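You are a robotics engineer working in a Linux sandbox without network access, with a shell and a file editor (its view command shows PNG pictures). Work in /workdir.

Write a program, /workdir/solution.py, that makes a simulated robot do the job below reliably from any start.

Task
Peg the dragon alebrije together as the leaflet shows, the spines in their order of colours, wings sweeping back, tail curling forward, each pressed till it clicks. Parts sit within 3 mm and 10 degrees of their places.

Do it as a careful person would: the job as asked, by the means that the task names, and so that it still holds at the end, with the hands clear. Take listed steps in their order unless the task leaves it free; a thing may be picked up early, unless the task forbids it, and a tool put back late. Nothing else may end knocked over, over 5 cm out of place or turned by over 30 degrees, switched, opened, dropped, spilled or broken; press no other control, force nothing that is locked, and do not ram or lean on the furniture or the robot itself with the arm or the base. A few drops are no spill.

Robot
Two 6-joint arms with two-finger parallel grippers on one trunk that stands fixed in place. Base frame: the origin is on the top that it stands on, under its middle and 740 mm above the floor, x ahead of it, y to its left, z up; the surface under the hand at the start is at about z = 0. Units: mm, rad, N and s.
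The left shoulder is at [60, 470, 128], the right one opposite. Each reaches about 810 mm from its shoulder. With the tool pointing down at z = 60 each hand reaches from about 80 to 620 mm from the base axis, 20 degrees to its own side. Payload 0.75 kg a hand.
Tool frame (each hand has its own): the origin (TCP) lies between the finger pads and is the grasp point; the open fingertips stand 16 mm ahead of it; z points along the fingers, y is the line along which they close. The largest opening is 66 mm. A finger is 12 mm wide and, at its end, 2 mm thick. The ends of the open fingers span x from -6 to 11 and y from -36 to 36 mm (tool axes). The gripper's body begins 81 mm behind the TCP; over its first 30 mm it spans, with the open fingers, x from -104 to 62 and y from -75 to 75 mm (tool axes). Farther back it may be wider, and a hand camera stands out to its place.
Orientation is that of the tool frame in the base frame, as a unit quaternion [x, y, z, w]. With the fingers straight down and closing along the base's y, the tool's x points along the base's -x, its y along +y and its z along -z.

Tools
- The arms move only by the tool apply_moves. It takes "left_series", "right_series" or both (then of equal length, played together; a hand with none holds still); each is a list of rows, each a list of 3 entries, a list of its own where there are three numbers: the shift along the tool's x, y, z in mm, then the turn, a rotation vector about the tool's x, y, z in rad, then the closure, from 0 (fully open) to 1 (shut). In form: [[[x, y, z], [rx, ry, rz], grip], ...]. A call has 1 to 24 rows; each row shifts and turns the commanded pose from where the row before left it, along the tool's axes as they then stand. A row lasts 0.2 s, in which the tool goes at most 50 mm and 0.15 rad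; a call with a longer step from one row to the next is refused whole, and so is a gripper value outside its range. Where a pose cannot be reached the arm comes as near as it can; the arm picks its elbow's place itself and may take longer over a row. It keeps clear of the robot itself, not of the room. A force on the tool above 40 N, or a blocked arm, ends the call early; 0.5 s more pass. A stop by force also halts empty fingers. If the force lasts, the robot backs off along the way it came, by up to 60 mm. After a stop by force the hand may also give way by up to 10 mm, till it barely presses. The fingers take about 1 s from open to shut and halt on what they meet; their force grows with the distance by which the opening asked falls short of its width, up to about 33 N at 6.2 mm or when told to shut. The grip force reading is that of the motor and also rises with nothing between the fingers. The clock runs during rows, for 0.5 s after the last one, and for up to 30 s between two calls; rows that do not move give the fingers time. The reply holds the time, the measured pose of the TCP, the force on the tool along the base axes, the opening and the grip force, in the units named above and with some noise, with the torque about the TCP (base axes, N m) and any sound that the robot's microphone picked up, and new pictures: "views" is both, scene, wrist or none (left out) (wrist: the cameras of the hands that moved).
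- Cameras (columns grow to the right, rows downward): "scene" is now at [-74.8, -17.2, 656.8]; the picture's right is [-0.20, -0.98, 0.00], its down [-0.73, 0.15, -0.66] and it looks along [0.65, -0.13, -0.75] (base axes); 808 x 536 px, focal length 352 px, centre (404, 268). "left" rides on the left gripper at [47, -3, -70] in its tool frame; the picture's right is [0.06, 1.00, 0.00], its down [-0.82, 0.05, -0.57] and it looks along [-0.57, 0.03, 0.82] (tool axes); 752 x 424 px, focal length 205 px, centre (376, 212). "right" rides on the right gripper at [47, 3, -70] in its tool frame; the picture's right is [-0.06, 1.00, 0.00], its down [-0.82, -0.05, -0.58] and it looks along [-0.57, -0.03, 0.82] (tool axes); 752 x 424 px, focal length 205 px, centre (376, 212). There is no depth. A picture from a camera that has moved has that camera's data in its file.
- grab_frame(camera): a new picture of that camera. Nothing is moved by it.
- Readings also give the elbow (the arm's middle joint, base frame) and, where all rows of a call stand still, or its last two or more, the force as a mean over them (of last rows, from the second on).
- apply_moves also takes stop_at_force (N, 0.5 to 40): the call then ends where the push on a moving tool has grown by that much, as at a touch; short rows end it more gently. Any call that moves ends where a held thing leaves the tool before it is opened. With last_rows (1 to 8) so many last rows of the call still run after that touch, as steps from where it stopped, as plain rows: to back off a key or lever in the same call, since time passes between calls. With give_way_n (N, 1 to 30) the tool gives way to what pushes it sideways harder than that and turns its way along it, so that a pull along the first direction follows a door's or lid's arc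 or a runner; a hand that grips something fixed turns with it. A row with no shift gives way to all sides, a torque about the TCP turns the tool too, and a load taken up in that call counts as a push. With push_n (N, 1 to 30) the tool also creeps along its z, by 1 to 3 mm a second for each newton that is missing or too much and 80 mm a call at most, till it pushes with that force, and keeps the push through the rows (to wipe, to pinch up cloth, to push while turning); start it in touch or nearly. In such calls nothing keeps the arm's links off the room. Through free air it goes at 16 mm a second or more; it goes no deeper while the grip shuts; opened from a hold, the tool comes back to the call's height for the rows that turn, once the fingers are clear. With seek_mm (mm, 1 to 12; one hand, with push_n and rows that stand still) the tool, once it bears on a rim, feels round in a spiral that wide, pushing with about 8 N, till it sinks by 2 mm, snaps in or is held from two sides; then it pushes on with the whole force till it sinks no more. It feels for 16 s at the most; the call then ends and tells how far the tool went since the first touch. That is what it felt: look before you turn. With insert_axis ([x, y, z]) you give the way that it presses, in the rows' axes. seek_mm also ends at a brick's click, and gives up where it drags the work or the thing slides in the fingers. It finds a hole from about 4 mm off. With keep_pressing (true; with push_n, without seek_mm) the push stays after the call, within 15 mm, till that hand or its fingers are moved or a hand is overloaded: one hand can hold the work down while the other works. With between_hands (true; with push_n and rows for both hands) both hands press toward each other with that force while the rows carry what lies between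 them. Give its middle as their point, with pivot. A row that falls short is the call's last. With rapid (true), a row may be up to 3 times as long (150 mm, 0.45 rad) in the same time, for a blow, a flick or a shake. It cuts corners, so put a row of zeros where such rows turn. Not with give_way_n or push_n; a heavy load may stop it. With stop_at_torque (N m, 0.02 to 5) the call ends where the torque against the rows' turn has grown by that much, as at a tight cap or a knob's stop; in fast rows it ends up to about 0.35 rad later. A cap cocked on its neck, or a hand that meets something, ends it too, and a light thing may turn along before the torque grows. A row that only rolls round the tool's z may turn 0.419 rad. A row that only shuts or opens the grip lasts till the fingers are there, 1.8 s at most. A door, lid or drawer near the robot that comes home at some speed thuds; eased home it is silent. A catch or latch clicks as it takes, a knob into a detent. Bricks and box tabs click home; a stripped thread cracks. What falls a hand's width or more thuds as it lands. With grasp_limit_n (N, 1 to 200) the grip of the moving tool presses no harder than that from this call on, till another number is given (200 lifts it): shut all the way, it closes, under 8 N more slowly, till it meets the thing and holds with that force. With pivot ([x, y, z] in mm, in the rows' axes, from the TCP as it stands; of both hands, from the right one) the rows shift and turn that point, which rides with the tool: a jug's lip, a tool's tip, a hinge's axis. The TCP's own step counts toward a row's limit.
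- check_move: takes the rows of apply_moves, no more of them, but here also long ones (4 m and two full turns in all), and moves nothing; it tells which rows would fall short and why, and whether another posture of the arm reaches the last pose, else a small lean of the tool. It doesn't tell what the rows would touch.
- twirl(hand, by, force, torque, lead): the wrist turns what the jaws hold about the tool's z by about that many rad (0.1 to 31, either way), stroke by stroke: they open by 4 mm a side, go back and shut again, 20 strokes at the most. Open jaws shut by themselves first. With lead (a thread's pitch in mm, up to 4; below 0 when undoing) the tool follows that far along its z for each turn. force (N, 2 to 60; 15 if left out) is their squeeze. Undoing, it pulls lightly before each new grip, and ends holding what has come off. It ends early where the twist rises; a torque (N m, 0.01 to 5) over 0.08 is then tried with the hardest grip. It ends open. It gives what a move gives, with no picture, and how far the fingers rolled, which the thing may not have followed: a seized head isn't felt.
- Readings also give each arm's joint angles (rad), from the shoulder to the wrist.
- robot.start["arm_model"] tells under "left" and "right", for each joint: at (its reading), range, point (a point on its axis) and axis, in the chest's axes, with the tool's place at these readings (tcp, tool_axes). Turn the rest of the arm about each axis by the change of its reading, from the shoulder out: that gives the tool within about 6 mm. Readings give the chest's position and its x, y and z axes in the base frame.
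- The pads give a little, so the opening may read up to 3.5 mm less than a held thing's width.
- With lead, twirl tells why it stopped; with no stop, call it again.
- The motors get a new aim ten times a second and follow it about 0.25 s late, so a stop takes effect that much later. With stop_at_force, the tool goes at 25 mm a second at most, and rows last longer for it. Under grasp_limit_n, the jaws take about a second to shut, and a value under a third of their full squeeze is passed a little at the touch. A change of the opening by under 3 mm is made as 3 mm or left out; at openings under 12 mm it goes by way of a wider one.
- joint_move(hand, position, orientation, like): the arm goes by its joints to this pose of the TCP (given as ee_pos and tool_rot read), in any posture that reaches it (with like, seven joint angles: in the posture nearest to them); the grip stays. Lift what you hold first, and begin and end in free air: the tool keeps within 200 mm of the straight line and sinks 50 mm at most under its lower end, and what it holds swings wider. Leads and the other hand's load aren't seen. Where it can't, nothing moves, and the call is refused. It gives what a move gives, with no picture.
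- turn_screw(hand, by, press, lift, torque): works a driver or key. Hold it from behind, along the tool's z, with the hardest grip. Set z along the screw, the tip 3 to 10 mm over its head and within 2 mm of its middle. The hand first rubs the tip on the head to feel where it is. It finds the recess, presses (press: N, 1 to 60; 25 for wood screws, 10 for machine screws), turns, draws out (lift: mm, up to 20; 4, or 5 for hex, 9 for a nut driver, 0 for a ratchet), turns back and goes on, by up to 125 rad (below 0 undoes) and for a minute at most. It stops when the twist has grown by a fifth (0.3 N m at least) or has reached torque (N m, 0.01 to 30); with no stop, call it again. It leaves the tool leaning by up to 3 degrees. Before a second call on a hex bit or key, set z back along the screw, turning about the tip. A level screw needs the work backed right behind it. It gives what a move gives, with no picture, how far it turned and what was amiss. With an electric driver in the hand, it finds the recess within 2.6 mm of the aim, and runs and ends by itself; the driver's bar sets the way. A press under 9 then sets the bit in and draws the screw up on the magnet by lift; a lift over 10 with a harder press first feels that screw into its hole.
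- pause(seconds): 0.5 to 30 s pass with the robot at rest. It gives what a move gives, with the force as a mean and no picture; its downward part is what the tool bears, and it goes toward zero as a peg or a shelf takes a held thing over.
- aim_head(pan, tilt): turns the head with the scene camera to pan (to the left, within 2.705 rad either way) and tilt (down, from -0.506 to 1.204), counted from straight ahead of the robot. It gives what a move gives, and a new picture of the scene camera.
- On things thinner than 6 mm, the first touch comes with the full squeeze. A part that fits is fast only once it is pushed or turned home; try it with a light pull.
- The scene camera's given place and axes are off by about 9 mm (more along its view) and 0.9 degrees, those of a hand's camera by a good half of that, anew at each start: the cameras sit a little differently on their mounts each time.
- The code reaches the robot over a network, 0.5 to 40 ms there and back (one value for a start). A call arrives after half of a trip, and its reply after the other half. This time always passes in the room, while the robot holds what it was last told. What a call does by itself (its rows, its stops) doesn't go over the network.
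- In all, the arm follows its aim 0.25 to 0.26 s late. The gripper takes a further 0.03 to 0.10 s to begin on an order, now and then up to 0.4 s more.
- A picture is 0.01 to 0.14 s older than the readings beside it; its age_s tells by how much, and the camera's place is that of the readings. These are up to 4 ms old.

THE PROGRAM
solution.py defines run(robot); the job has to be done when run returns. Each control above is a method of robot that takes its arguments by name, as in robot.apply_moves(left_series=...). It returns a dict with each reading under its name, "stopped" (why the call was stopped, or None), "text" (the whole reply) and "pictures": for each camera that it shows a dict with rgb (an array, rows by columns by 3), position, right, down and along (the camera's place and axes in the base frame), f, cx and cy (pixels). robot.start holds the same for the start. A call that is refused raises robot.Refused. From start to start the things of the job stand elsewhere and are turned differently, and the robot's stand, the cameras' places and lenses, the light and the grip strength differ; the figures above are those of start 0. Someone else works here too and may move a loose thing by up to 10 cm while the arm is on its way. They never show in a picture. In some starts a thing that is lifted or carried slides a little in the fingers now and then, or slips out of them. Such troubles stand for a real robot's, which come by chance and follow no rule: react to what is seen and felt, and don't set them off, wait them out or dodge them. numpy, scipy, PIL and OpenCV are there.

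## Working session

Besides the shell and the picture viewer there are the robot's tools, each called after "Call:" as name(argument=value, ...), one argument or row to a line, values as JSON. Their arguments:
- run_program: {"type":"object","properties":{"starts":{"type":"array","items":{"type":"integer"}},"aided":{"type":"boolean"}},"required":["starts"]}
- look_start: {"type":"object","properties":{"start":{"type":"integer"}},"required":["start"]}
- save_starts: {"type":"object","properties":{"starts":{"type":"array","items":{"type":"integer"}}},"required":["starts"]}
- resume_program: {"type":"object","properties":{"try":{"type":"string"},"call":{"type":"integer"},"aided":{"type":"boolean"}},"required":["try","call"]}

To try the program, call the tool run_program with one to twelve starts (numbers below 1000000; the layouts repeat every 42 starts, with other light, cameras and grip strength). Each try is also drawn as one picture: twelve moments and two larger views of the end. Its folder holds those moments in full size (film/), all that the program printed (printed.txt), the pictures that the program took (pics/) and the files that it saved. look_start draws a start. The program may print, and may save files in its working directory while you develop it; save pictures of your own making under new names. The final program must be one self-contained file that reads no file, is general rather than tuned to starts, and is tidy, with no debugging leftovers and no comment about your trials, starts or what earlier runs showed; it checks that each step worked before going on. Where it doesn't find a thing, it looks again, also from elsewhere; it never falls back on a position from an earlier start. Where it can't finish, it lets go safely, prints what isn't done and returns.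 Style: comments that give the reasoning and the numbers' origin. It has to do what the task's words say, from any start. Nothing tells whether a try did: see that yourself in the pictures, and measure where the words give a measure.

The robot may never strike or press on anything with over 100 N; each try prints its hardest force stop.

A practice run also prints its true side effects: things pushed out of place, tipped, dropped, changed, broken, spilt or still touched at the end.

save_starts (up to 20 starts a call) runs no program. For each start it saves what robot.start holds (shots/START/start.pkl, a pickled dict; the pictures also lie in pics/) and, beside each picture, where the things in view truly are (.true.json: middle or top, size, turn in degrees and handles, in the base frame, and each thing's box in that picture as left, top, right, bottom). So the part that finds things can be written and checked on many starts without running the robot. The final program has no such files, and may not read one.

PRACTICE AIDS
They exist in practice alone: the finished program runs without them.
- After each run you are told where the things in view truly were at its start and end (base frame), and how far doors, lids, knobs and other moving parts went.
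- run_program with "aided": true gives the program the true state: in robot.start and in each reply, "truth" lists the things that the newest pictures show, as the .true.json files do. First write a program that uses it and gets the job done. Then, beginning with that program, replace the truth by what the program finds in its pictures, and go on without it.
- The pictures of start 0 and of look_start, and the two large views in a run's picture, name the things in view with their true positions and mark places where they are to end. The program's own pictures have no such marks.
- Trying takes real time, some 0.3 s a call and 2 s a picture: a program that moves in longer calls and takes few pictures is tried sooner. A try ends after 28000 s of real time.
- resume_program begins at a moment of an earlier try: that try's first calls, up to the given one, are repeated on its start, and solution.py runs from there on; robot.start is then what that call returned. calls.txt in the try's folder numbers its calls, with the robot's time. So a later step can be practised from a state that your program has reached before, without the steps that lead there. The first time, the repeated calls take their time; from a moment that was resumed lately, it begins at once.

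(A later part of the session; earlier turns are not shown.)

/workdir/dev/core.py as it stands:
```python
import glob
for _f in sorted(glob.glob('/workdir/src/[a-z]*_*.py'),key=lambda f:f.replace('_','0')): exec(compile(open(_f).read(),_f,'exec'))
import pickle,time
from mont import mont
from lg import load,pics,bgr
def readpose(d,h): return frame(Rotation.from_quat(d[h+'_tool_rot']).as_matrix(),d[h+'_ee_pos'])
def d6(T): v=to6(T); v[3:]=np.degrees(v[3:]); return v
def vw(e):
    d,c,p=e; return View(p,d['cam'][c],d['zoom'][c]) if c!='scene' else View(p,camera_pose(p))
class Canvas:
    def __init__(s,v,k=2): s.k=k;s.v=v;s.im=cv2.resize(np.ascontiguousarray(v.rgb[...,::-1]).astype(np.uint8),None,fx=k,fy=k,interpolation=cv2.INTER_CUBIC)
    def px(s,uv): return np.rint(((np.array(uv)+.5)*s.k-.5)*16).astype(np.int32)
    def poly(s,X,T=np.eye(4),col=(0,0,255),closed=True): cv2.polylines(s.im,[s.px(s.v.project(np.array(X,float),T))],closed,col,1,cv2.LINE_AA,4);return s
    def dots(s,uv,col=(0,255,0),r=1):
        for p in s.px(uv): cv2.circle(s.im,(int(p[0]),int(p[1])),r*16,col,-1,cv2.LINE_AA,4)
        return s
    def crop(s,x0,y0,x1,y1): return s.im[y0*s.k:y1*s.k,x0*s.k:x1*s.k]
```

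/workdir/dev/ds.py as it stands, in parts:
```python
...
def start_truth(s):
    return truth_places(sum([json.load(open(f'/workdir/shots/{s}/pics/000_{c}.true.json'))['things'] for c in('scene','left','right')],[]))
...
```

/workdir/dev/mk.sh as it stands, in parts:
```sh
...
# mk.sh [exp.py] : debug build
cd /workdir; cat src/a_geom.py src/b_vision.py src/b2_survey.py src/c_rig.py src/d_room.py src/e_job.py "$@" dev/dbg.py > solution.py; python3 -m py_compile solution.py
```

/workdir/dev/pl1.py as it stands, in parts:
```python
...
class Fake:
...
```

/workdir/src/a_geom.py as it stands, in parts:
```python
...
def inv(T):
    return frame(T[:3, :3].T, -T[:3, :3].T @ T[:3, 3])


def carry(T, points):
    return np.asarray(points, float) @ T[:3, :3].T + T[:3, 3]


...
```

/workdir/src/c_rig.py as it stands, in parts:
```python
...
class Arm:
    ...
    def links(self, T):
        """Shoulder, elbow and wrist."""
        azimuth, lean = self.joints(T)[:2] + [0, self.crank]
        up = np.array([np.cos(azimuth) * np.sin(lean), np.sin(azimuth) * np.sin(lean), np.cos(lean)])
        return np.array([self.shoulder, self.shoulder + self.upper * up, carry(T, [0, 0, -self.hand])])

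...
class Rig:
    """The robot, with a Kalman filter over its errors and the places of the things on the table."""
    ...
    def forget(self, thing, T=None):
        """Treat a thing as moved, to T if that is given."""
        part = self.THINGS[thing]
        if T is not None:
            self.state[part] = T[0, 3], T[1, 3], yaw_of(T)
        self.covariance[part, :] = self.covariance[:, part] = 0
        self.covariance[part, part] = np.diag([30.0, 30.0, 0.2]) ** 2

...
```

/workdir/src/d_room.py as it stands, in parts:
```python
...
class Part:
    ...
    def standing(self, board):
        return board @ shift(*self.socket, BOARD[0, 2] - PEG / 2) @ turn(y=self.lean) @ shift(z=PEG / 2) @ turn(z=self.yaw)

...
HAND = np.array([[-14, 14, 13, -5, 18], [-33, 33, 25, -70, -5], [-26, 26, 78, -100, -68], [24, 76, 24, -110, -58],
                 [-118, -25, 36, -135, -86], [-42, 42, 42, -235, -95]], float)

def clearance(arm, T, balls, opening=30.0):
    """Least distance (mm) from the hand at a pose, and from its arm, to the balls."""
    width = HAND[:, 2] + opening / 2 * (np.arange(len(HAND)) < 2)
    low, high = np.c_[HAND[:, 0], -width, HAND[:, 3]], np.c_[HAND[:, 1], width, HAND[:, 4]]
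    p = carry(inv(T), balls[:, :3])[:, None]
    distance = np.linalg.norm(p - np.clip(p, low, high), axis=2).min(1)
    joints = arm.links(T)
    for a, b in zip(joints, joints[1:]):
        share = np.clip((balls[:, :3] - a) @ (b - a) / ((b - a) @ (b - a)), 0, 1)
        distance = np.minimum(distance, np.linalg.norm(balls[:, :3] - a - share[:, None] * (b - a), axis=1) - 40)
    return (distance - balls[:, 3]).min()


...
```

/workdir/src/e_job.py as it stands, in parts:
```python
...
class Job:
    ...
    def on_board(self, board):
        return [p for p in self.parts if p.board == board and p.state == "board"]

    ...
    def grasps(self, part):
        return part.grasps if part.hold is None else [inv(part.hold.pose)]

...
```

```bash
cd /workdir; python - <<'E'
p='src/d_room.py';s=open(p).read()
s=s.replace('''def clearance(arm, T, balls, opening=30.0):
    """Least distance (mm) from the hand at a pose, and from its arm, to the balls."""
    width = HAND[:, 2] + opening / 2 * (np.arange(len(HAND)) < 2)
    low, high = np.c_[HAND[:, 0], -width, HAND[:, 3]], np.c_[HAND[:, 1], width, HAND[:, 4]]
    p = carry(inv(T), balls[:, :3])[:, None]
    distance = np.linalg.norm(p - np.clip(p, low, high), axis=2).min(1)
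    joints = arm.links(T)
''','''def from_hand(T, points, opening):
    width = HAND[:, 2] + opening / 2 * (np.arange(len(HAND)) < 2)
    low, high = np.c_[HAND[:, 0], -width, HAND[:, 3]], np.c_[HAND[:, 1], width, HAND[:, 4]]
    p = carry(inv(T), points)[:, None]
    return np.linalg.norm(p - np.clip(p, low, high), axis=2).min(1)


def foot_clearance(arm, T, opening):
    """The robot keeps the hand out of a dome round the arm's own foot; its size is what check_move tells."""
    return from_hand(T, [[*arm.shoulder[:2], 9]], opening)[0] - 121


def clearance(arm, T, balls, opening=30.0):
    """Least distance (mm) from the hand at a pose, and from its arm, to the balls."""
    distance, joints = from_hand(T, balls[:, :3], opening), arm.links(T)
''')
open(p,'w').write(s)
E
cd dev; cat ds.py | head -30; python - <<'E'
from pl1 import *
o=[]
for s in range(42):
    r=Fake(s);j=Job(r);P=start_truth(s)
    for k in Rig.THINGS: j.rig.forget(k,P[k])
    for b,arm in (('left board',j.left),('right board',j.right)):
        m=[foot_clearance(arm,p.standing(P[b])@p.grasps[0],p.opening) for p in j.on_board(b)]
        if min(m)<30: o.append(f"{s}{b[0]} {np.round(m).astype(int).tolist()}")
print('\n'.join(o))
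E
```

```text
from core import *
import glob,json
def truth_places(TT):
    g=lambda n:([t for t in TT if t['name']==n] or [None])[0];P={}
    for k,n,o in(('dragon','dragon body',(0,0)),('left board','purple spine',(0,-30)),('right board','green tail',(-67.3,-30)),('leaflet','leaflet',(0,0))):
        t=g(n)
        if t: P[k]=on_table(*t['centre'][:2],np.radians(t['yaw']))@shift(*o)
    return P
def start_truth(s):
    return truth_places(sum([json.load(open(f'/workdir/shots/{s}/pics/000_{c}.true.json'))['things'] for c in('scene','left','right')],[]))
def parked():
    for f in sorted(glob.glob('/workdir/runs/030*/log.pkl')):
        s=int(f.split('/')[3].split('start')[1]);yield s,vw(pics(pickle.load(open(f,'rb')))[-1]),start_truth(s)
def firsts(n=60):
    for s in range(n):
        p=pickle.load(open(f'/workdir/shots/{s}/start.pkl','rb'))['pictures']['scene'];yield s,View(p,camera_pose(p)),start_truth(s)
1l [53, 18, 104, 80, 0, 74, 49]
3r [16, 18, 34, 47, 80, 99, 68]
5l [59, 16, 88, 63, 13, 67, 34]
5r [22, 23, 40, 56, 86, 107, 75]
6r [9, 1, 37, 66, 60, 111, 80]
9r [26, 14, 58, 81, 74, 131, 97]
10r [42, 9, 67, 95, 66, 126, 99]
11r [52, 13, 72, 105, 68, 128, 105]
12l [59, 24, 108, 84, 8, 79, 53]
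16l [83, 61, 149, 142, 29, 113, 100]
17r [57, 28, 82, 105, 84, 146, 115]
18r [63, 26, 86, 126, 47, 131, 116]
19r [29, 8, 63, 81, 66, 125, 93]
25l [74, 51, 138, 130, 18, 104, 88]
26l [56, 28, 116, 95, -3, 85, 61]
26r [5, 3, 29, 56, 63, 102, 75]
28r [-1, 14, 9, 12, 67, 69, 39]
29l [44, 40, 120, 128, 3, 80, 82]
29r [41, 25, 76, 95, 86, 145, 111]
30l [39, 32, 112, 118, -3, 73, 73]
32l [84, 60, 147, 132, 27, 116, 93]
33r [13, 11, 39, 64, 72, 110, 82]
38l [73, 51, 137, 130, 17, 103, 88]
40l [43, -4, 65, 36, -4, 47, 8]
40r [68, 28, 94, 135, 20, 116, 115]
41r [47, 25, 81, 98, 84, 145, 113]
```

```bash
cd /workdir; wc -l src/*.py dev/dbg.py dev/mk.sh dev/r1.py; cat dev/mk.sh; cat dev/r1.py; cat dev/dbg.py
```

```text
   64 src/a_geom.py
   97 src/b2_survey.py
  368 src/b_vision.py
  312 src/c_rig.py
  286 src/d_room.py
  645 src/e_job.py
   46 dev/dbg.py
    3 dev/mk.sh
    5 dev/r1.py
 1826 total
#!/bin/bash
# mk.sh [exp.py] : debug build
cd /workdir; cat src/a_geom.py src/b_vision.py src/b2_survey.py src/c_rig.py src/d_room.py src/e_job.py "$@" dev/dbg.py > solution.py; python3 -m py_compile solution.py
def run(robot):
    job=restore(robot,'042_start40',69)
    a=job.left;a.take(robot.start)
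    for p in job.parts[1:5]: job.persist(p)
    print([p.state for p in job.parts])

# ---- development aids (not in the final file) ----
import pickle as _pk, traceback as _tb
np.set_printoptions(precision=2,suppress=True,linewidth=220)
_LOG=[];_TXT=open('dbg.txt','w');_ST={'t':0,'n':0}
def dbg(*a): print(f"[{_ST['n']} {_ST['t']:.0f}]",*a,file=_TXT,flush=True)
def d6(T): v=to6(T); v[3:]=np.degrees(v[3:]); return v
_call=Rig.call
def _logged(self,name,**kw):
    rep=_call(self,name,**kw);_ST['t']=rep.get('time',_ST['t']);_ST['n']+=name not in('grab_frame','check_move')
    d={k:v for k,v in rep.items() if k!='pictures'};d.update(call=name,n=_ST['n'],kw={k:v for k,v in kw.items() if 'series' not in k})
    d['pictures']={c:{**p,'rgb':cv2.imencode('.png',np.asarray(p['rgb']))[1]} for c,p in rep.get('pictures',{}).items()}
    d['cam']={a.name:a.camera() for a in self.arms};d['tool']={a.name:a.tool() for a in self.arms};d['zoom']={a.name:a.zoom for a in self.arms};d['state']=self.state.copy();d['cmd0']={a.name:a.command.copy() for a in self.arms};d['rows']={k:v for k,v in kw.items() if 'series' in k}
    _LOG.append(d)
    extra=[l for l in rep['text'].split('\n') if not l.startswith(('time','left_','right_','left j','right j','chest','head','taken','stops so far','hardest','left joints','right joints'))]
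    if extra or rep.get('stopped'): dbg('REPLY',rep.get('stopped'),extra)
    if d['pictures']: dbg('PIC',sum(len(e['pictures']) for e in _LOG)-1,*d['pictures'])
    _ST['rig']=self
    return rep
Rig.call=_logged
_run=run
def run(robot):
    try: _run(robot)
    except Exception: dbg(_tb.format_exc()); print(_tb.format_exc()[-600:])
    finally: _pk.dump(_LOG,open('log.pkl','wb'))
def snapshot(job,tag):
    r=job.rig.robot;job.rig.robot=None
    d={'job':{k:v for k,v in job.__dict__.items() if k not in('rig','left','right','parts','paint','overview','prepare')},'rig':{k:v for k,v in job.rig.__dict__.items() if k not in('left','right','arms','robot')},
       'arms':[{k:v for k,v in a.__dict__.items() if k!='rig'} for a in job.rig.arms],'parts':[{k:v for k,v in p.__dict__.items() if k in('state','socket','arm')}|{'hold':p.hold and p.hold.__dict__} for p in job.parts]}
    job.rig.robot=r;_pk.dump(d,open(f'snap_{tag}.pkl','wb'))
    if job.paint is not None and not _ST.get('paint'): _pk.dump(job.paint.__dict__,open('paint.pkl','wb'));_ST['paint']=1
def restore(robot,folder,n):
    import glob;folder=glob.glob(f'/workdir/runs/{folder}*')[0]
    d=_pk.load(open(f'{folder}/snap_{n}.pkl','rb'));st=robot.start
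    class R0: start={**st,'pictures':_pk.load(open('/workdir/shots/0/start.pkl','rb'))['pictures']}
    job=Job(R0);job.rig.robot=robot;job.__dict__.update(d['job']);job.rig.__dict__.update(d['rig'])
    for a,x in zip(job.rig.arms,d['arms']): a.__dict__.update(x)
    for a,x in zip(job.parts,d['parts']):
        a.__dict__.update(x)
        if a.hold: h=Hold.__new__(Hold);h.__dict__.update(a.hold);a.hold=h
    job.paint=Paint();job.paint.__dict__.update(_pk.load(open(f'{folder}/paint.pkl','rb')));_ST['n']=n
    return job
_mount=Job.mount
def _m(self,part):
    snapshot(self,_ST['n']);return _mount(self,part)
Job.mount=_m
```

```bash
cd /workdir; cat src/e_job.py | head -420
```

```text
# ---------------------------------------------------------------------------
# The job
# ---------------------------------------------------------------------------

CRUISE = 255.0  # at this height of the TCP, a carried peg passes 20 mm over the finished dragon
# A slot takes a tip from 1.3 mm off. Along the pads (x), where the part can slide, the search goes wider.
FEELING = ((0, 0), (0, 0), (2, 0), (-2, 0), (0, 1.6), (0, -1.6), (4, 0), (-4, 0),
           (2, 1.6), (-2, -1.6), (2, -1.6), (-2, 1.6), (6, 0), (-6, 0))


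def aim(point, yaw, pitch, distance):
    """Tool pose that shows a point in the free part of the hand's picture, above the fingers."""
    T = turn(z=yaw) @ DOWN @ turn(y=pitch)
    return shift(*(point - carry(T, np.array([47, 0, -70]) + distance * np.array([-np.sin(0.31), 0, np.cos(0.31)])))) @ T


class Job:
    def __init__(self, robot):
        self.rig, self.parts = Rig(robot), leaflet_steps()
        self.left, self.right = self.rig.arms
        self.paint = self.leaflet = self.overview = None
        self.bias = np.zeros(2)  # how far the head camera misplaces things
        self.holding = False  # whether the left hand holds the rump down

    # ----- where things are -----

    def other(self, arm):
        return self.right if arm is self.left else self.left

    def arm_for(self, part):
        return self.left if part.board == "left board" else self.right

    def on_board(self, board):
        return [p for p in self.parts if p.board == board and p.state == "board"]

    def empty_sockets(self, board):
        return [p.socket for p in self.parts if p.board == board and p.state != "board"]

    def dragon_balls(self, D, parts=None):
        parts = [p for p in self.parts if p.state in ("slot", "home")] if parts is None else parts
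        return np.concatenate([placed(D, DRAGON)] + [placed(p.seated(D), p.balls) for p in parts])

    def board_balls(self, board):
        B = self.rig.place(board)
        return np.concatenate([placed(B, BOARD_BALLS)] + [placed(p.standing(B), p.balls) for p in self.on_board(board)])

    def tall_balls(self):
        return POLE if self.leaflet is None else np.r_[POLE, placed(self.leaflet, LEAFLET)]

    def all_balls(self, arm):
        other = self.other(arm)
        return np.r_[self.tall_balls(), self.dragon_balls(self.rig.place("dragon")), self.board_balls("left board"),
                     self.board_balls("right board"), arm_balls(other, other.tool())]

    def rough_place(self, view, cues, thing, around, within, swing):
        if thing == "dragon":
            rating, T = search(view, dragon_template(cues), around, within, swing)
        else:
            spots = [(*p.socket, 36) for p in self.on_board(thing)]
            spots += [(p.socket[0] + 30, p.socket[1], 80) for p in self.on_board(thing) if p.top[1] > 80]
            rating, T = search(view, board_template(cues, np.array(spots).reshape(-1, 3)), around, within, swing)
        dbg('rough', thing, round(rating, 2), T[:2, 3], np.degrees(yaw_of(T)))
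        return T if rating > 0.45 else None

    def survey(self):
        """Find everything with the head camera, the arms out of its way."""
        missing, found = {"dragon": 0, "left board": 340, "right board": -340}, {}
        for pan, tilt in ((0, 1.0), (0.5, 0.85), (-0.5, 0.85)):
            picture = self.rig.call("aim_head", pan=pan, tilt=tilt)["pictures"]["scene"]
            view = View(picture, shift(*-self.bias) @ camera_pose(picture))
            cues = Cues(view)
            if pan == 0:
                self.overview = view
                rating, T = search(view, leaflet_template(cues), on_table(450, 0, -np.pi / 2), 280, 1.0)
                self.leaflet = T if rating > 0.25 else self.leaflet
            for thing, y in list(missing.items()):
                # At first a thing may be turned any way; later it has at most been pushed aside.
                around, within, swing = ((on_table(300, y, 0), 300, np.pi) if self.paint is None
                                         else (self.rig.place(thing), 200, 1.2))
                T = self.rough_place(view, cues, thing, around, within, swing)
                if T is not None:
                    found[thing] = T
                    del missing[thing]
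            if not missing:
                return found
        if self.paint is None:
            raise Trouble("not found: " + ", ".join(missing))
        return found

    def observe(self, arm, thing, picture=None):
        """Measure a thing's place in a hand picture. Returns its pose as seen, or None."""
        picture = arm.look() if picture is None else picture
        view, T, spread = arm.view(picture), self.rig.place(thing), self.rig.spread(arm, thing)
        unsure = np.hypot(*spread[:2]) > 25
        if thing != "dragon":
            found = fit_board(view, T, spread, 34 if unsure else 14, self.empty_sockets(thing))
        elif self.paint is not None:
            found = self.paint.fit(view, T, spread, 28 if unsure else 12)
        else:
            found = fit_slots(view, T, spread)
            if found is None and unsure:  # from afar, head and rump look much alike
                found = fit_slots(view, T @ turn(z=np.pi), spread)
                if found is not None:
                    self.rig.forget(thing, T @ turn(z=np.pi))
        if found is None:
            dbg('NOT SEEN', thing)
            return None
        seen = inv(view.pose) @ found[0]
        flat = self.rig.update(arm, thing, seen, found[1])
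        dbg(arm.name, thing, 'innov', d6(inv(T) @ found[0]), flat, '->', self.rig.state[self.rig.THINGS[thing]] * [1, 1, 57.3])
        return arm.camera() @ seen if flat else None

    # ----- getting about -----

    def travel(self, arm, goal, look=False):
        """Up, across and down to a pose, round the leaflet, the pole and the other arm."""
        def raised(T):
            top = arm.towards(T, CRUISE - T[2, 3])
            inward = np.r_[arm.shoulder[:2] - T[:2, 3], 0] / np.linalg.norm(arm.shoulder[:2] - T[:2, 3])
            high = [shift(*(d * inward + [0, 0, max(CRUISE - T[2, 3], 0)])) @ T for d in range(0, 100, 5)]
            return [top, next((T for T in high if arm.slack(T) > 0), top)]

        if np.linalg.norm(to6(inv(arm.tool()) @ goal) * [1, 1, 0, 100, 100, 100]) < 25:
            return arm.move(goal, look=look).get("pictures", {}).get(arm.name)
        balls, goal = self.all_balls(arm), arm.reading_for(goal)
        up, down = raised(arm.command), raised(goal)[::-1]
        a, b = arm.joints(up[1]), arm.joints(down[0])
        best = -np.inf, None
        # Ways by one or two corners, each drawn in toward the shoulder.
        for corners in [()] + [((share, radius),) for radius in (400, 330, 260) for share in (0.5, 0.8, 0.2)] + [
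                ((0, radius), (1, radius)) for radius in (400, 330, 260)]:
            via = []
            for share, radius in corners:
                q = a + share * (b - a)
                via.append(frame(arm.forward(q)[:3, :3], [*(arm.shoulder[:2] + radius * np.array([np.cos(q[0]), np.sin(q[0])])), CRUISE]))
            poses = arm.path(up[1], via + down[:1], 40, 0.25) + down[:1]
            room = min(min(clearance(arm, T, balls, arm.opening), 400 * (arm.slack(T) + 0.1)) for T in poses)
            if room > best[0] + 3:
                best = room, via
            if room > 30:
                break
        dbg('  travel', arm.name, goal[:3, 3], 'room', round(best[0]), len(best[1]))
        reply = arm.play(arm.rows(up + best[1] + down + [goal]) + arm.still(1), look=look)
        return reply["pictures"][arm.name] if look else None

    def park(self, arm):
        goal = shift(290, arm.shoulder[1], 300) @ DOWN
        if np.linalg.norm(arm.read[:3, 3] - goal[:3, 3]) > 40:
            self.travel(arm, goal)

    def look_at(self, arm, point, yaw, pitch, distance):
        """A picture of a point from the free pose that comes nearest to the one asked for."""
        balls = self.all_balls(arm)
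        changes = [(0.26 * i, 0.15 * j, 30 * k) for i in range(-11, 13) for j in range(-6, 3) for k in range(3)]
        for turned, tilted, farther in sorted(changes, key=lambda c: 0.4 * abs(c[0]) + abs(c[1]) + c[2] / 150):
            T = aim(point, yaw + turned, pitch + tilted, distance + farther)
            if arm.slack(T) > 0.08 and np.hypot(*(T[:2, 3] - arm.shoulder[:2])) > 150 and clearance(arm, T, balls, 66) > 30:
                return self.travel(arm, T, look=True)
        raise Trouble(f"the {arm.name} hand has no place to look from")

    def across(self, arm, T):
        """The hand's yaw that lays a thing's length across the picture, with the camera on the near side."""
        out = np.arctan2(*(T[:2, 3] - arm.shoulder[:2])[::-1])
        return min((yaw_of(T) + side * np.pi / 2 for side in (-1, 1)), key=lambda yaw: abs(wrap(yaw - out)))

    # ----- getting to know the robot and the things -----

    def calibrate(self, rough, aside):
        """Look at the dragon and its own board with each hand, and learn the arms' errors from that."""
        self.rig.reset()
        for thing, T in rough.items():
            self.rig.forget(thing, T)
        paint, sightings, spines = Paint(), 0, []
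        for arm in sorted(self.rig.arms, key=lambda arm: np.linalg.norm(arm.shoulder - rough["dragon"][:3, 3])):
            board, shots, boards = arm.name + " board", [], []
            # Views from differing sides and slants tell the joints' offsets from the camera's.
            for x, turned, pitch in ((-40, 0, 0.15), (30, 0, 0.15), (-10, -0.5 * arm.side, -0.35)):
                D = self.rig.place("dragon")
                picture = self.look_at(arm, carry(D, [x, 0, 100]), self.across(arm, D) + turned + aside, pitch, 175)
                shots.append((picture, arm.opening))
                seen = self.observe(arm, "dragon", picture)
                if seen is not None:
                    paint.learn(arm.view(picture), seen)
                    sightings += 1
            for turned, pitch, opening in ((0, 0, 66), (np.pi / 2, 0, 40), (0, -0.4, 66)):
                B = self.rig.place(board)
                arm.open_to(opening)
                picture = self.look_at(arm, carry(B, [0, 0, 18]), yaw_of(B) + turned + aside, pitch, 210)
                shots.append((picture, arm.opening))
                seen = self.observe(arm, board, picture)
                if seen is not None:
                    boards.append((arm.view(picture), seen))
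            self.park(arm)
            fingers = find_fingers([(View(picture, arm.mount, arm.zoom), opening) for picture, opening in shots])
            if fingers is None or len(boards) < 2 or sightings < 2:
                raise Trouble(f"the {arm.name} camera did not make out its fingers, its board and the dragon")
            arm.fingers = inv(arm.mount) @ fingers
            dbg('fingers', d6(fingers), 'cal', np.degrees(self.rig.state[arm.errors][:6]))
            if arm is self.left:
                self.sort_spines(boards)
        return paint

    def sort_spines(self, boards):
        """Give each colour the socket in which it stands."""
        shown = np.zeros((7, 7))
        for view, B in boards:
            cues = Cues(view)
            uv = view.project([np.c_[lattice(x + np.arange(-5, 6), y + np.arange(-2, 3)), np.full(55, 40)]
                               for x, y in SPINE_SOCKETS], B)
            shown += [view.sample(uv, np.float32(cues.paint * np.exp(-(cues.hue_off(hue) / 16) ** 2))).mean(1)
                      for hue in HUES.values()]
        colours, sockets = linear_sum_assignment(shown, maximize=True)
        dbg('colours', sockets, shown[colours, sockets])
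        for part, socket in zip(self.parts, sockets):
            part.socket = SPINE_SOCKETS[socket]

    def has_moved(self, thing, before):
        """Whether a thing looks different in two head pictures taken alike."""
        balls = self.dragon_balls(self.rig.place(thing)) if thing == "dragon" else self.board_balls(thing)
        uv = before.project(balls[::3, None, :3] + np.pad(lattice(range(-12, 13, 3), range(-12, 13, 3)), ((0, 0), (0, 1))))
        old, new = (view.sample(uv[before.holds(uv)]) for view in (before, self.overview))
        share = np.mean(np.abs(old - new * old.mean(0) / new.mean(0)).max(1) > 40)
        dbg('changed', thing, round(share, 3))
        return share > 0.05

    def prepare(self):
        """A thing that is moved during the calibration would spoil it, so it is then done again."""
        for arm in self.rig.arms:
            arm.move(shift(290, arm.shoulder[1], 300) @ DOWN)
        rough = self.survey()
        for aside in (0, 0.3, -0.3, 0.6, -0.6):
            before = self.overview
            try:
                paint = self.calibrate(rough, aside)
            except Trouble as trouble:
                print(trouble)
                dbg('TROUBLE', trouble)
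                paint = None
                self.get_clear()
            again = self.survey()
            if paint is not None and not any([self.has_moved(thing, before) for thing in rough]):
                break
            rough = again
        if paint is None:
            raise Trouble("the cameras could not be calibrated")
        self.paint = paint
        self.bias = np.median([T[:2, 3] - self.rig.place(thing)[:2, 3] for thing, T in rough.items()], axis=0)
        if self.leaflet is not None:
            self.leaflet = shift(*-self.bias) @ self.leaflet

    # ----- the dragon's place -----

    def needs_hold(self, part):
        """The head overhangs the front legs: a push of 10 N there tips the dragon."""
        return bool(SLOTS[part.slot, 0] < -60)

    def grasps(self, part):
        return part.grasps if part.hold is None else [inv(part.hold.pose)]

    def best_grasp(self, part, D):
        """The grasp with the most room at the board and at the dragon, and that room in mm."""
        arm, tall = self.arm_for(part), self.tall_balls()
        if self.needs_hold(part):
            tall = np.r_[tall, arm_balls(self.left, D @ BACK)]
        earlier = self.dragon_balls(D, self.parts[:self.parts.index(part)])
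        options = []
        for grasp in self.grasps(part):
            put = part.seated(D) @ grasp
            room = min(clearance(arm, put, tall), 150 * arm.slack(shift(z=65) @ put), 200 * (3.02 - abs(arm.joints(put)[5] - self.rig.state[arm.errors][5])))
            if self.needs_hold(part):
                room = min(room, 150 * self.left.slack(shift(z=60) @ D @ BACK), clearance(self.left, D @ BACK, self.tall_balls()))
            if part.hold is None:
                take = part.standing(self.rig.place(part.board)) @ grasp
                fixed = min(clearance(arm, take, self.tall_balls()), 150 * arm.slack(take))
                room = min(room, clearance(arm, take, np.r_[earlier, tall[len(self.tall_balls()):]]), np.inf if fixed > 0 else fixed)
                options.append((min(room, fixed, 25) - 1e-3 * len(options), room, grasp))
            else:
                options.append((room, room, grasp))
        return max(options, key=lambda option: option[0])[1:]

    def plan_room(self, part, margin, squeeze=0):
        """A slide to a place that suits this part and the others of its stage, if possible the next stage too."""
        stages = [[p for p in self.parts[k:m] if p.state in ("board", "hand")] for k, m in ((0, 7), (7, 11), (11, 14))]
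        now = next(k for k, stage in enumerate(stages) if part in stage)
        stages = [stage for stage in stages[now:] if stage]

        def reach(stage, D):
            """Least slack of the arms' joints over the ends of a stage."""
            slacks = [np.max([self.arm_for(p).slack(p.seated(D) @ shift(z=65) @ grasp) for grasp in self.grasps(p)], axis=0)
                      for p in (stage[0], stage[-1])]
            return np.min(slacks + [self.left.slack(D @ shift(z=60) @ BACK)] * self.needs_hold(stage[0]), axis=0)

        def beyond(D):
            return len(stages) > 1 and reach(stages[1], D) < 0.8 * margin / 150

        def wanted(D):
            own = reach(stages[0], D)
            return np.where(own > margin / 150, 600 * np.maximum(0.4 - own, 0), np.inf) + 500 * beyond(D)  # a bent arm is stiffer

        def fault(D):
            if any(self.best_grasp(p, D)[0] < margin for p in stages[0][::-1]):
                return np.inf
            if len(stages) == 1 or beyond(D):
                return 0
            return 500 * any(self.best_grasp(p, D)[0] < 0.8 * margin for p in stages[1][::-1])

        free = [arm for arm in self.rig.arms if not any(p.state == "hand" and self.arm_for(p) is arm for p in self.parts)]
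        taken = {p.name for p in self.parts if p.state in ("slot", "home")}
        grasps = [RUMP] * ("tail" not in taken) + [SNOUT_LEANING if "horn" in taken else SNOUT]
        plates = np.array([[*arm.shoulder[:2], 0, 125] for arm in self.rig.arms])
        tall = self.tall_balls()
        low = np.r_[tall[tall[:, 2] < 190], plates, self.board_balls("left board"), self.board_balls("right board")]
        holds = [(arm, grasp) for arm in free for grasp in grasps]
        low, tall = (balls - [0, 0, 0, squeeze] for balls in (low, tall[tall[:, 2] > 125]))
        return holds and plan_slide(self.rig.place("dragon"), low, tall, holds, wanted, fault)

    def slide(self, arm, grasp, poses):
        planned = self.rig.place("dragon")
        self.park(self.other(arm))
        arm.open_to(66)
        self.approach(arm, "dragon", lambda: arm.towards(self.rig.place("dragon") @ grasp, 85))
        if np.linalg.norm(to6(inv(planned) @ self.rig.place("dragon")) * [1, 1, 0, 0, 0, 150]) > 25:
            raise Trouble("the dragon is not where the slide was planned from")
        target = self.rig.place("dragon") @ grasp
        arm.move(arm.towards(target, 60), shift(z=20) @ target, stride=20)
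        arm.hover(target, np.zeros(3), 2.5)
        arm.open_to(fork(grasp))
        dbg('dragon grip', arm.opening, arm.force)
        start, lag = arm.tool(), inv(arm.read) @ arm.command
        goals = [D @ inv(planned) @ start for D in poses]
        try:
            commands = [arm.reading_for(T) @ lag for T in goals]
            arm.shove(commands)
            # The load leaves the hand up to 15 mm behind: make that up, then take the strain off the arm.
            behind = np.clip(goals[-1][:2, 3] - arm.tool()[:2, 3], -15, 15)
            dbg('slid', behind, d6(inv(goals[-1]) @ arm.tool()), arm.force, arm.opening)
            arm.shove([shift(*share * behind) @ commands[-1] for share in (1, 1, 0.2)])
        finally:
            self.rig.forget("dragon", arm.tool() @ inv(start) @ self.rig.place("dragon"))
            arm.open_to(66)
            picture = arm.rise(100, look=True)["pictures"][arm.name]
        if self.observe(arm, "dragon", picture) is None:
            self.locate(arm, "dragon")
        dbg('slid off by', d6(inv(poses[-1]) @ self.rig.place("dragon")))

    def make_room(self, part):
        """Slide the dragon until the hands reach this part's slot and those of its stage."""
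        unfinished = False
        for _ in range(12):
            stage = [p for p in self.parts if p.state in ("board", "hand") and self.arm_for(p) is self.arm_for(part)
                     and self.needs_hold(p) == self.needs_hold(part)]
            room = min(self.best_grasp(p, self.rig.place("dragon"))[0] for p in stage)
            dbg('room', part.name, round(room))
            if room > 8 and not unfinished:
                return
            self.hold_down(False)
            # The balls are drawn generously: where there is no way between them, they are made smaller.
            legs = self.plan_room(part, 22) or room <= 8 and (self.plan_room(part, 16, 7) or self.plan_room(part, 11, 14))
            if not legs:
                break
            # The dragon strays a little from the plan, so it is looked at again after each stretch.
            (arm, grasp), poses = legs[0]
            count = len(poses) if len(poses) < 13 else 9
            unfinished = len(legs) > 1 or count < len(poses)
            dbg('SLIDE', arm.name, grasp[0, 3], [len(leg[1]) for leg in legs], poses[count - 1][:2, 3], np.degrees(yaw_of(poses[count - 1])))
            self.slide(arm, grasp, poses[:count])
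        if self.best_grasp(part, self.rig.place("dragon"))[0] < 0:
            raise Trouble(f"there is no room to work on the {part.name}")

    def locate(self, arm, thing):
        """Look at a thing from well above, and from another side if need be."""
        T = self.rig.place(thing)
        for turned in (0, 0.8, -0.8):
            picture = self.look_at(arm, carry(T, [0, 0, 100 if thing == "dragon" else 18]), self.across(arm, T) + turned, 0, 220)
            if self.observe(arm, thing, picture) is not None:
                return
            self.rig.forget(thing)
        raise Trouble(f"the {thing} is not where it was")

    def approach(self, arm, thing, goal):
        """Go to a pose over a thing, goal(), and see that the thing is still there."""
        located = False
        for _ in range(3):
            picture = self.travel(arm, goal(), look=True)
            self.check_hold(arm, picture)
            if self.observe(arm, thing, picture) is None and not located:
                self.locate(arm, thing)  # if it does not show from the work pose, this look has to do
                located = True
            elif np.linalg.norm((goal() - arm.tool())[:2, 3]) < 25:
                return
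        raise Trouble(f"the {arm.name} hand does not get over the {thing}")

    # ----- one part -----

    def check_hold(self, arm, picture):
        """See how the part in this hand, if any, lies there now."""
        for part in self.parts:
            if part.state == "hand" and self.arm_for(part) is arm:
                if arm.opening < part.thickness / 3:
                    part.state, part.hold = "lost", None
                    raise Trouble(f"the {part.name} has slipped out")
                quality = part.hold.follow(arm.own_view(picture))
                dbg('  held', round(quality, 2), part.hold.slide * [1, 57.3], d6(inv(part.hold.first) @ part.hold.pose @ shift(z=-PEG))[[0, 2, 4]] + [0, PEG, 0], arm.opening)

    def pick(self, part):
        arm, grasp = self.arm_for(part), self.best_grasp(part, self.rig.place("dragon"))[1]

        def target(height):
            return shift(z=height) @ part.standing(self.rig.place(part.board)) @ grasp

        self.rig.clicked = False
        arm.open_to(part.opening)
        clear = max(p.top[1] for p in self.on_board(part.board)) + 45 - grasp[2, 3]
        self.approach(arm, part.board, lambda: target(max(clear, 85)))
        arm.move(target(clear), target(40), stride=20)
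        self.observe(arm, part.board)
        arm.hover(target(0), np.zeros(3), 0.9)
        try:
            picture = arm.open_to(0, look=True)["pictures"][arm.name]
            dbg('closed', arm.opening, arm.force, d6(inv(target(0)) @ arm.tool()))
```

```bash
cd /workdir; sed -n 420,650p src/e_job.py
```

```text
            dbg('closed', arm.opening, arm.force, d6(inv(target(0)) @ arm.tool()))
            if abs(arm.opening - part.thickness + 1) > 3:
                raise Trouble(f"the {part.name} is not between the fingers")
        except Trouble:
            arm.open_to(part.opening)
            raise
        off, board = to6(inv(target(0)) @ arm.tool()), inv(arm.tool()) @ self.rig.place(part.board)
        # The pads centre the part and lay it flat; along them it stays as it stood.
        part.state, part.hold = "hand", Hold(part, inv(grasp @ from6(off * [1, 0, 1, 0, 1, 0])), arm.own_view(picture))
        if part.lean:  # a leaning peg binds in its socket
            peg = part.standing(self.rig.place(part.board)) @ shift(z=-PEG / 2)
            arm.jump(peg @ turn(y=-part.lean / 2) @ inv(peg) @ arm.command)
        picture = arm.rise(80, look=True)["pictures"][arm.name]
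        self.rig.touch(part.board)
        self.check_hold(arm, picture)
        lying, lifted = (stands_out(arm.view(picture), T) for T in (self.rig.place(part.board), arm.tool() @ board))
        dbg('  board', round(1000 * lying), round(1000 * lifted))
        if lifted < lying + 0.01:
            self.observe(arm, part.board, picture)
        else:
            arm.move(target(4), stride=6)
            arm.open_to(part.opening)
            part.state, part.hold = "board", None
            raise Trouble(f"the board came up with the {part.name}")

    def insert(self, part, thing, seat):
        """Set the peg half way into its hole, feeling round where it meets the rim. seat(T) is the part's place in the thing."""
        arm = self.arm_for(part)

        def target(x, y, height):
            return seat(self.rig.place(thing)) @ shift(x, y, height + PEG) @ inv(part.hold.pose)

        def depth():
            return PEG - (inv(seat(self.rig.place(thing))) @ arm.tool() @ part.hold.pose)[2, 3]

        # Where the camera would look past an end of the dragon, the first look is taken from nearer its middle.
        eye = carry(inv(self.rig.place(thing)) @ target(0, 0, 0), [47, 0, -70])[0]
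        self.approach(arm, thing, lambda: target(np.clip(eye, -140, 130) - eye, 0, 64))
        arm.move(target(0, 0, 55), target(0, 0, 24), stride=20)
        for x, y in FEELING:
            picture = arm.look()
            self.check_hold(arm, picture)
            self.observe(arm, thing, picture)
            arm.hover(target(x, y, 4), carry(part.hold.pose, [0, 0, -PEG]), 0.55)
            log, step, free = [depth()], depth() - 3.5, min(arm.force[2], 5)
            # The rim stops the tip at a depth of about 1 mm; friction alone may hold the arm up too.
            for _ in range(7):
                arm.jump(shift(z=step) @ arm.command)
                log += [depth(), arm.force[2]]
                step = -2
                if depth() > 6.5 or arm.force[2] > free + (4 if depth() < 4 else 8):
                    break
            dbg('PECK', part.name, (x, y), round(free), np.array(log))
            self.rig.touch(thing)
            if depth() > 6.5 or self.rig.clicked:
                return
            part.hold.knock()
            arm.rise(25)
        raise Trouble(f"the {part.name} did not find its hole in the {thing}")

    def push(self, part, forces, floor):
        """Press harder and harder until a click, or until the TCP is less than floor mm over the slot. Then let go."""
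        arm = self.arm_for(part)
        command, start = arm.command, arm.tool()
        way = (inv(start) @ self.rig.place("dragon"))[:3, :3] @ [-part.slant, 0, -1] / np.hypot(1, part.slant)
        self.rig.touch("dragon")
        try:
            for force in forces:
                if self.rig.clicked or arm.tool()[2, 3] < SLOTS[part.slot, 2] + floor:
                    break
                arm.play(arm.still(6), push_n=force, insert_axis=way.round(3).tolist())
                dbg('  press', force, round(start[2, 3] - arm.tool()[2, 3], 1), arm.force, arm.opening)
            arm.jump(command @ shift(z=(inv(start) @ arm.tool())[2, 3] + 2))
        finally:  # whatever happens, the hand must not lift the dragon by this part
            if arm.opening > 1:
                arm.open_to(part.thickness + 22)
            part.state, part.hold = "home" if self.rig.clicked else "slot", None

    def press_in_grip(self, part):
        # The fingers slip from about 22 N; on a horn they do so from 16 N, and turn it. Their tips are to stay 6 mm up.
        self.push(part, (8, 12) if part.name == "horn" else (8, 13, 18, 24, 30), 16 + 6)
        self.arm_for(part).rise(part.top[1] + 30)

    def press_on_cone(self, part):
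        """A horn's point is too small to press on. Fingers that shut on its steep upper part wedge there instead."""
        arm = self.arm_for(part)

        def target(height):
            return part.seated(self.rig.place("dragon")) @ shift(z=height) @ part.grasps[0]

        arm.open_to(part.opening)
        self.approach(arm, "dragon", lambda: target(70))
        arm.hover(target(26), np.array([2.5, 0, 16]), 0.9)
        arm.open_to(0)
        dbg('cone', arm.opening, arm.force)
        if arm.opening < 2:
            part.state = "lost"
            raise Trouble("the horn is no longer in its hole")
        self.push(part, (8, 13, 18, 24, 30), 34)
        arm.rise(50)

    def press_on_top(self, part):
        """Where the part slips in the grip before it clicks, the shut fingertips press on its top."""
        arm, grasp = self.arm_for(part), self.best_grasp(part, self.rig.place("dragon"))[1]

        def target(height, lean):
            top = part.seated(self.rig.place("dragon")) @ shift(part.top[0], 0, part.top[1]) @ turn(z=yaw_of(grasp @ DOWN)) @ DOWN
            out = (top[:2, 3] - arm.shoulder[:2]) / np.linalg.norm(top[:2, 3] - arm.shoulder[:2])
            return frame(turn(lean * out[1], -lean * out[0])[:3, :3] @ top[:3, :3], top[:3, 3]) @ shift(-2.5, 0, -18 - height)

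        # Far out, a tall part's top is only reached with the wrist leaning toward the shoulder.
        lean = next((lean for lean in (0, 0.07, 0.14, 0.21) if arm.slack(target(36, lean)) > 0), 0.28)
        arm.open_to(30)
        self.approach(arm, "dragon", lambda: target(30, lean))
        arm.open_to(0)
        arm.hover(target(8, lean), np.array([2.5, 0, 18]), 0.7)
        self.push(part, (8, 14, 20, 25, 30), part.top[1] + 18 - 6)
        arm.rise(30)

    def put_back(self, part):
        """Stand the part in its socket again; failing that, let go of it just over the board."""
        arm = self.arm_for(part)
        try:
            self.insert(part, part.board, part.standing)
            state = "board"
        except Trouble:
            self.travel(arm, shift(z=PEG + 4) @ part.standing(self.rig.place(part.board)) @ inv(part.hold.pose))
            state = "lost"
        arm.open_to(part.opening)
        part.state, part.hold = state, None
        arm.rise(100)

    def hold_down(self, wanted):
        """Begin or end pressing the rump onto the table with the left fingertips."""
        arm = self.left
        if wanted and not self.holding:
            self.park(self.right)
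            arm.open_to(16)
            self.approach(arm, "dragon", lambda: shift(z=60) @ self.rig.place("dragon") @ BACK)
            arm.move(shift(z=25) @ self.rig.place("dragon") @ BACK)
            arm.hover(shift(z=8) @ self.rig.place("dragon") @ BACK, np.zeros(3), 2)
            self.holding = True
            arm.play(arm.still(6), push_n=7, keep_pressing=True)
            self.rig.touch("dragon")
            dbg('hold', arm.force, d6(inv(self.rig.place("dragon") @ BACK) @ arm.tool()))
            if np.linalg.norm((arm.tool() - self.rig.place("dragon") @ BACK)[:3, 3]) > 9:
                raise Trouble("the left hand has missed the rump")
        elif self.holding and not wanted:
            self.holding = False
            self.rig.touch("dragon")
            arm.jump(arm.command)
            arm.rise(60)

    def mount(self, part):
        arm = self.arm_for(part)
        if part.state != "slot":
            self.make_room(part)
        self.hold_down(self.needs_hold(part))
        if not self.holding:
            self.park(self.other(arm))
        if part.state == "board":
            self.pick(part)
        if part.state == "hand":
            self.insert(part, "dragon", part.seated)
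            self.press_in_grip(part)
        if part.state == "slot" and part.name == "horn":
            self.press_on_cone(part)
        if part.state == "slot":
            self.press_on_top(part)
        if part.state != "home":
            raise Trouble(f"the {part.name} has not clicked")

    def get_clear(self):
        self.hold_down(False)
        for arm in self.rig.arms:
            self.park(arm)

    def recover(self):
        """Get clear, and see whether anything has been moved."""
        self.get_clear()
        for thing, T in self.survey().items():
            change = to6(inv(self.rig.place(thing)) @ T)
            dbg('survey', thing, d6(inv(self.rig.place(thing)) @ T))
            if np.linalg.norm(change[:2]) > 16 or abs(change[5]) > 0.13:
                self.rig.forget(thing, T)
                arm = min(self.rig.arms, key=lambda arm: np.linalg.norm(arm.shoulder - T[:3, 3]))
                self.locate(arm, thing)
                self.park(arm)

    def persist(self, part):
        """Mount a part, taking it up again after each trouble."""
        for attempt in range(6):
            dbg('=====', part.name, part.state)
            try:
                if attempt:
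                    self.recover()
                if attempt == 3 and part.state == "hand":  # a fresh grip shows anew how the part lies
                    self.put_back(part)
                if part.state not in ("home", "lost"):
                    self.mount(part)
                return
            except Trouble as trouble:
                print(f"{part.name}: {trouble}")
                dbg('TROUBLE', trouble)

    def work(self):
        try:
            self.prepare()
            for part in self.parts:
                self.persist(part)
                if part.state != "home":
                    if part.state == "hand":
                        self.put_back(part)
                    break
        except Trouble as trouble:
            print(trouble)
        try:
            self.get_clear()
        except Trouble as trouble:
            print(trouble)
        missing = [p.name for p in self.parts if p.state != "home"]
        print("Not done: " + ", ".join(missing) if missing else "All parts have clicked home.")


def run(robot):
    Job(robot).work()
```

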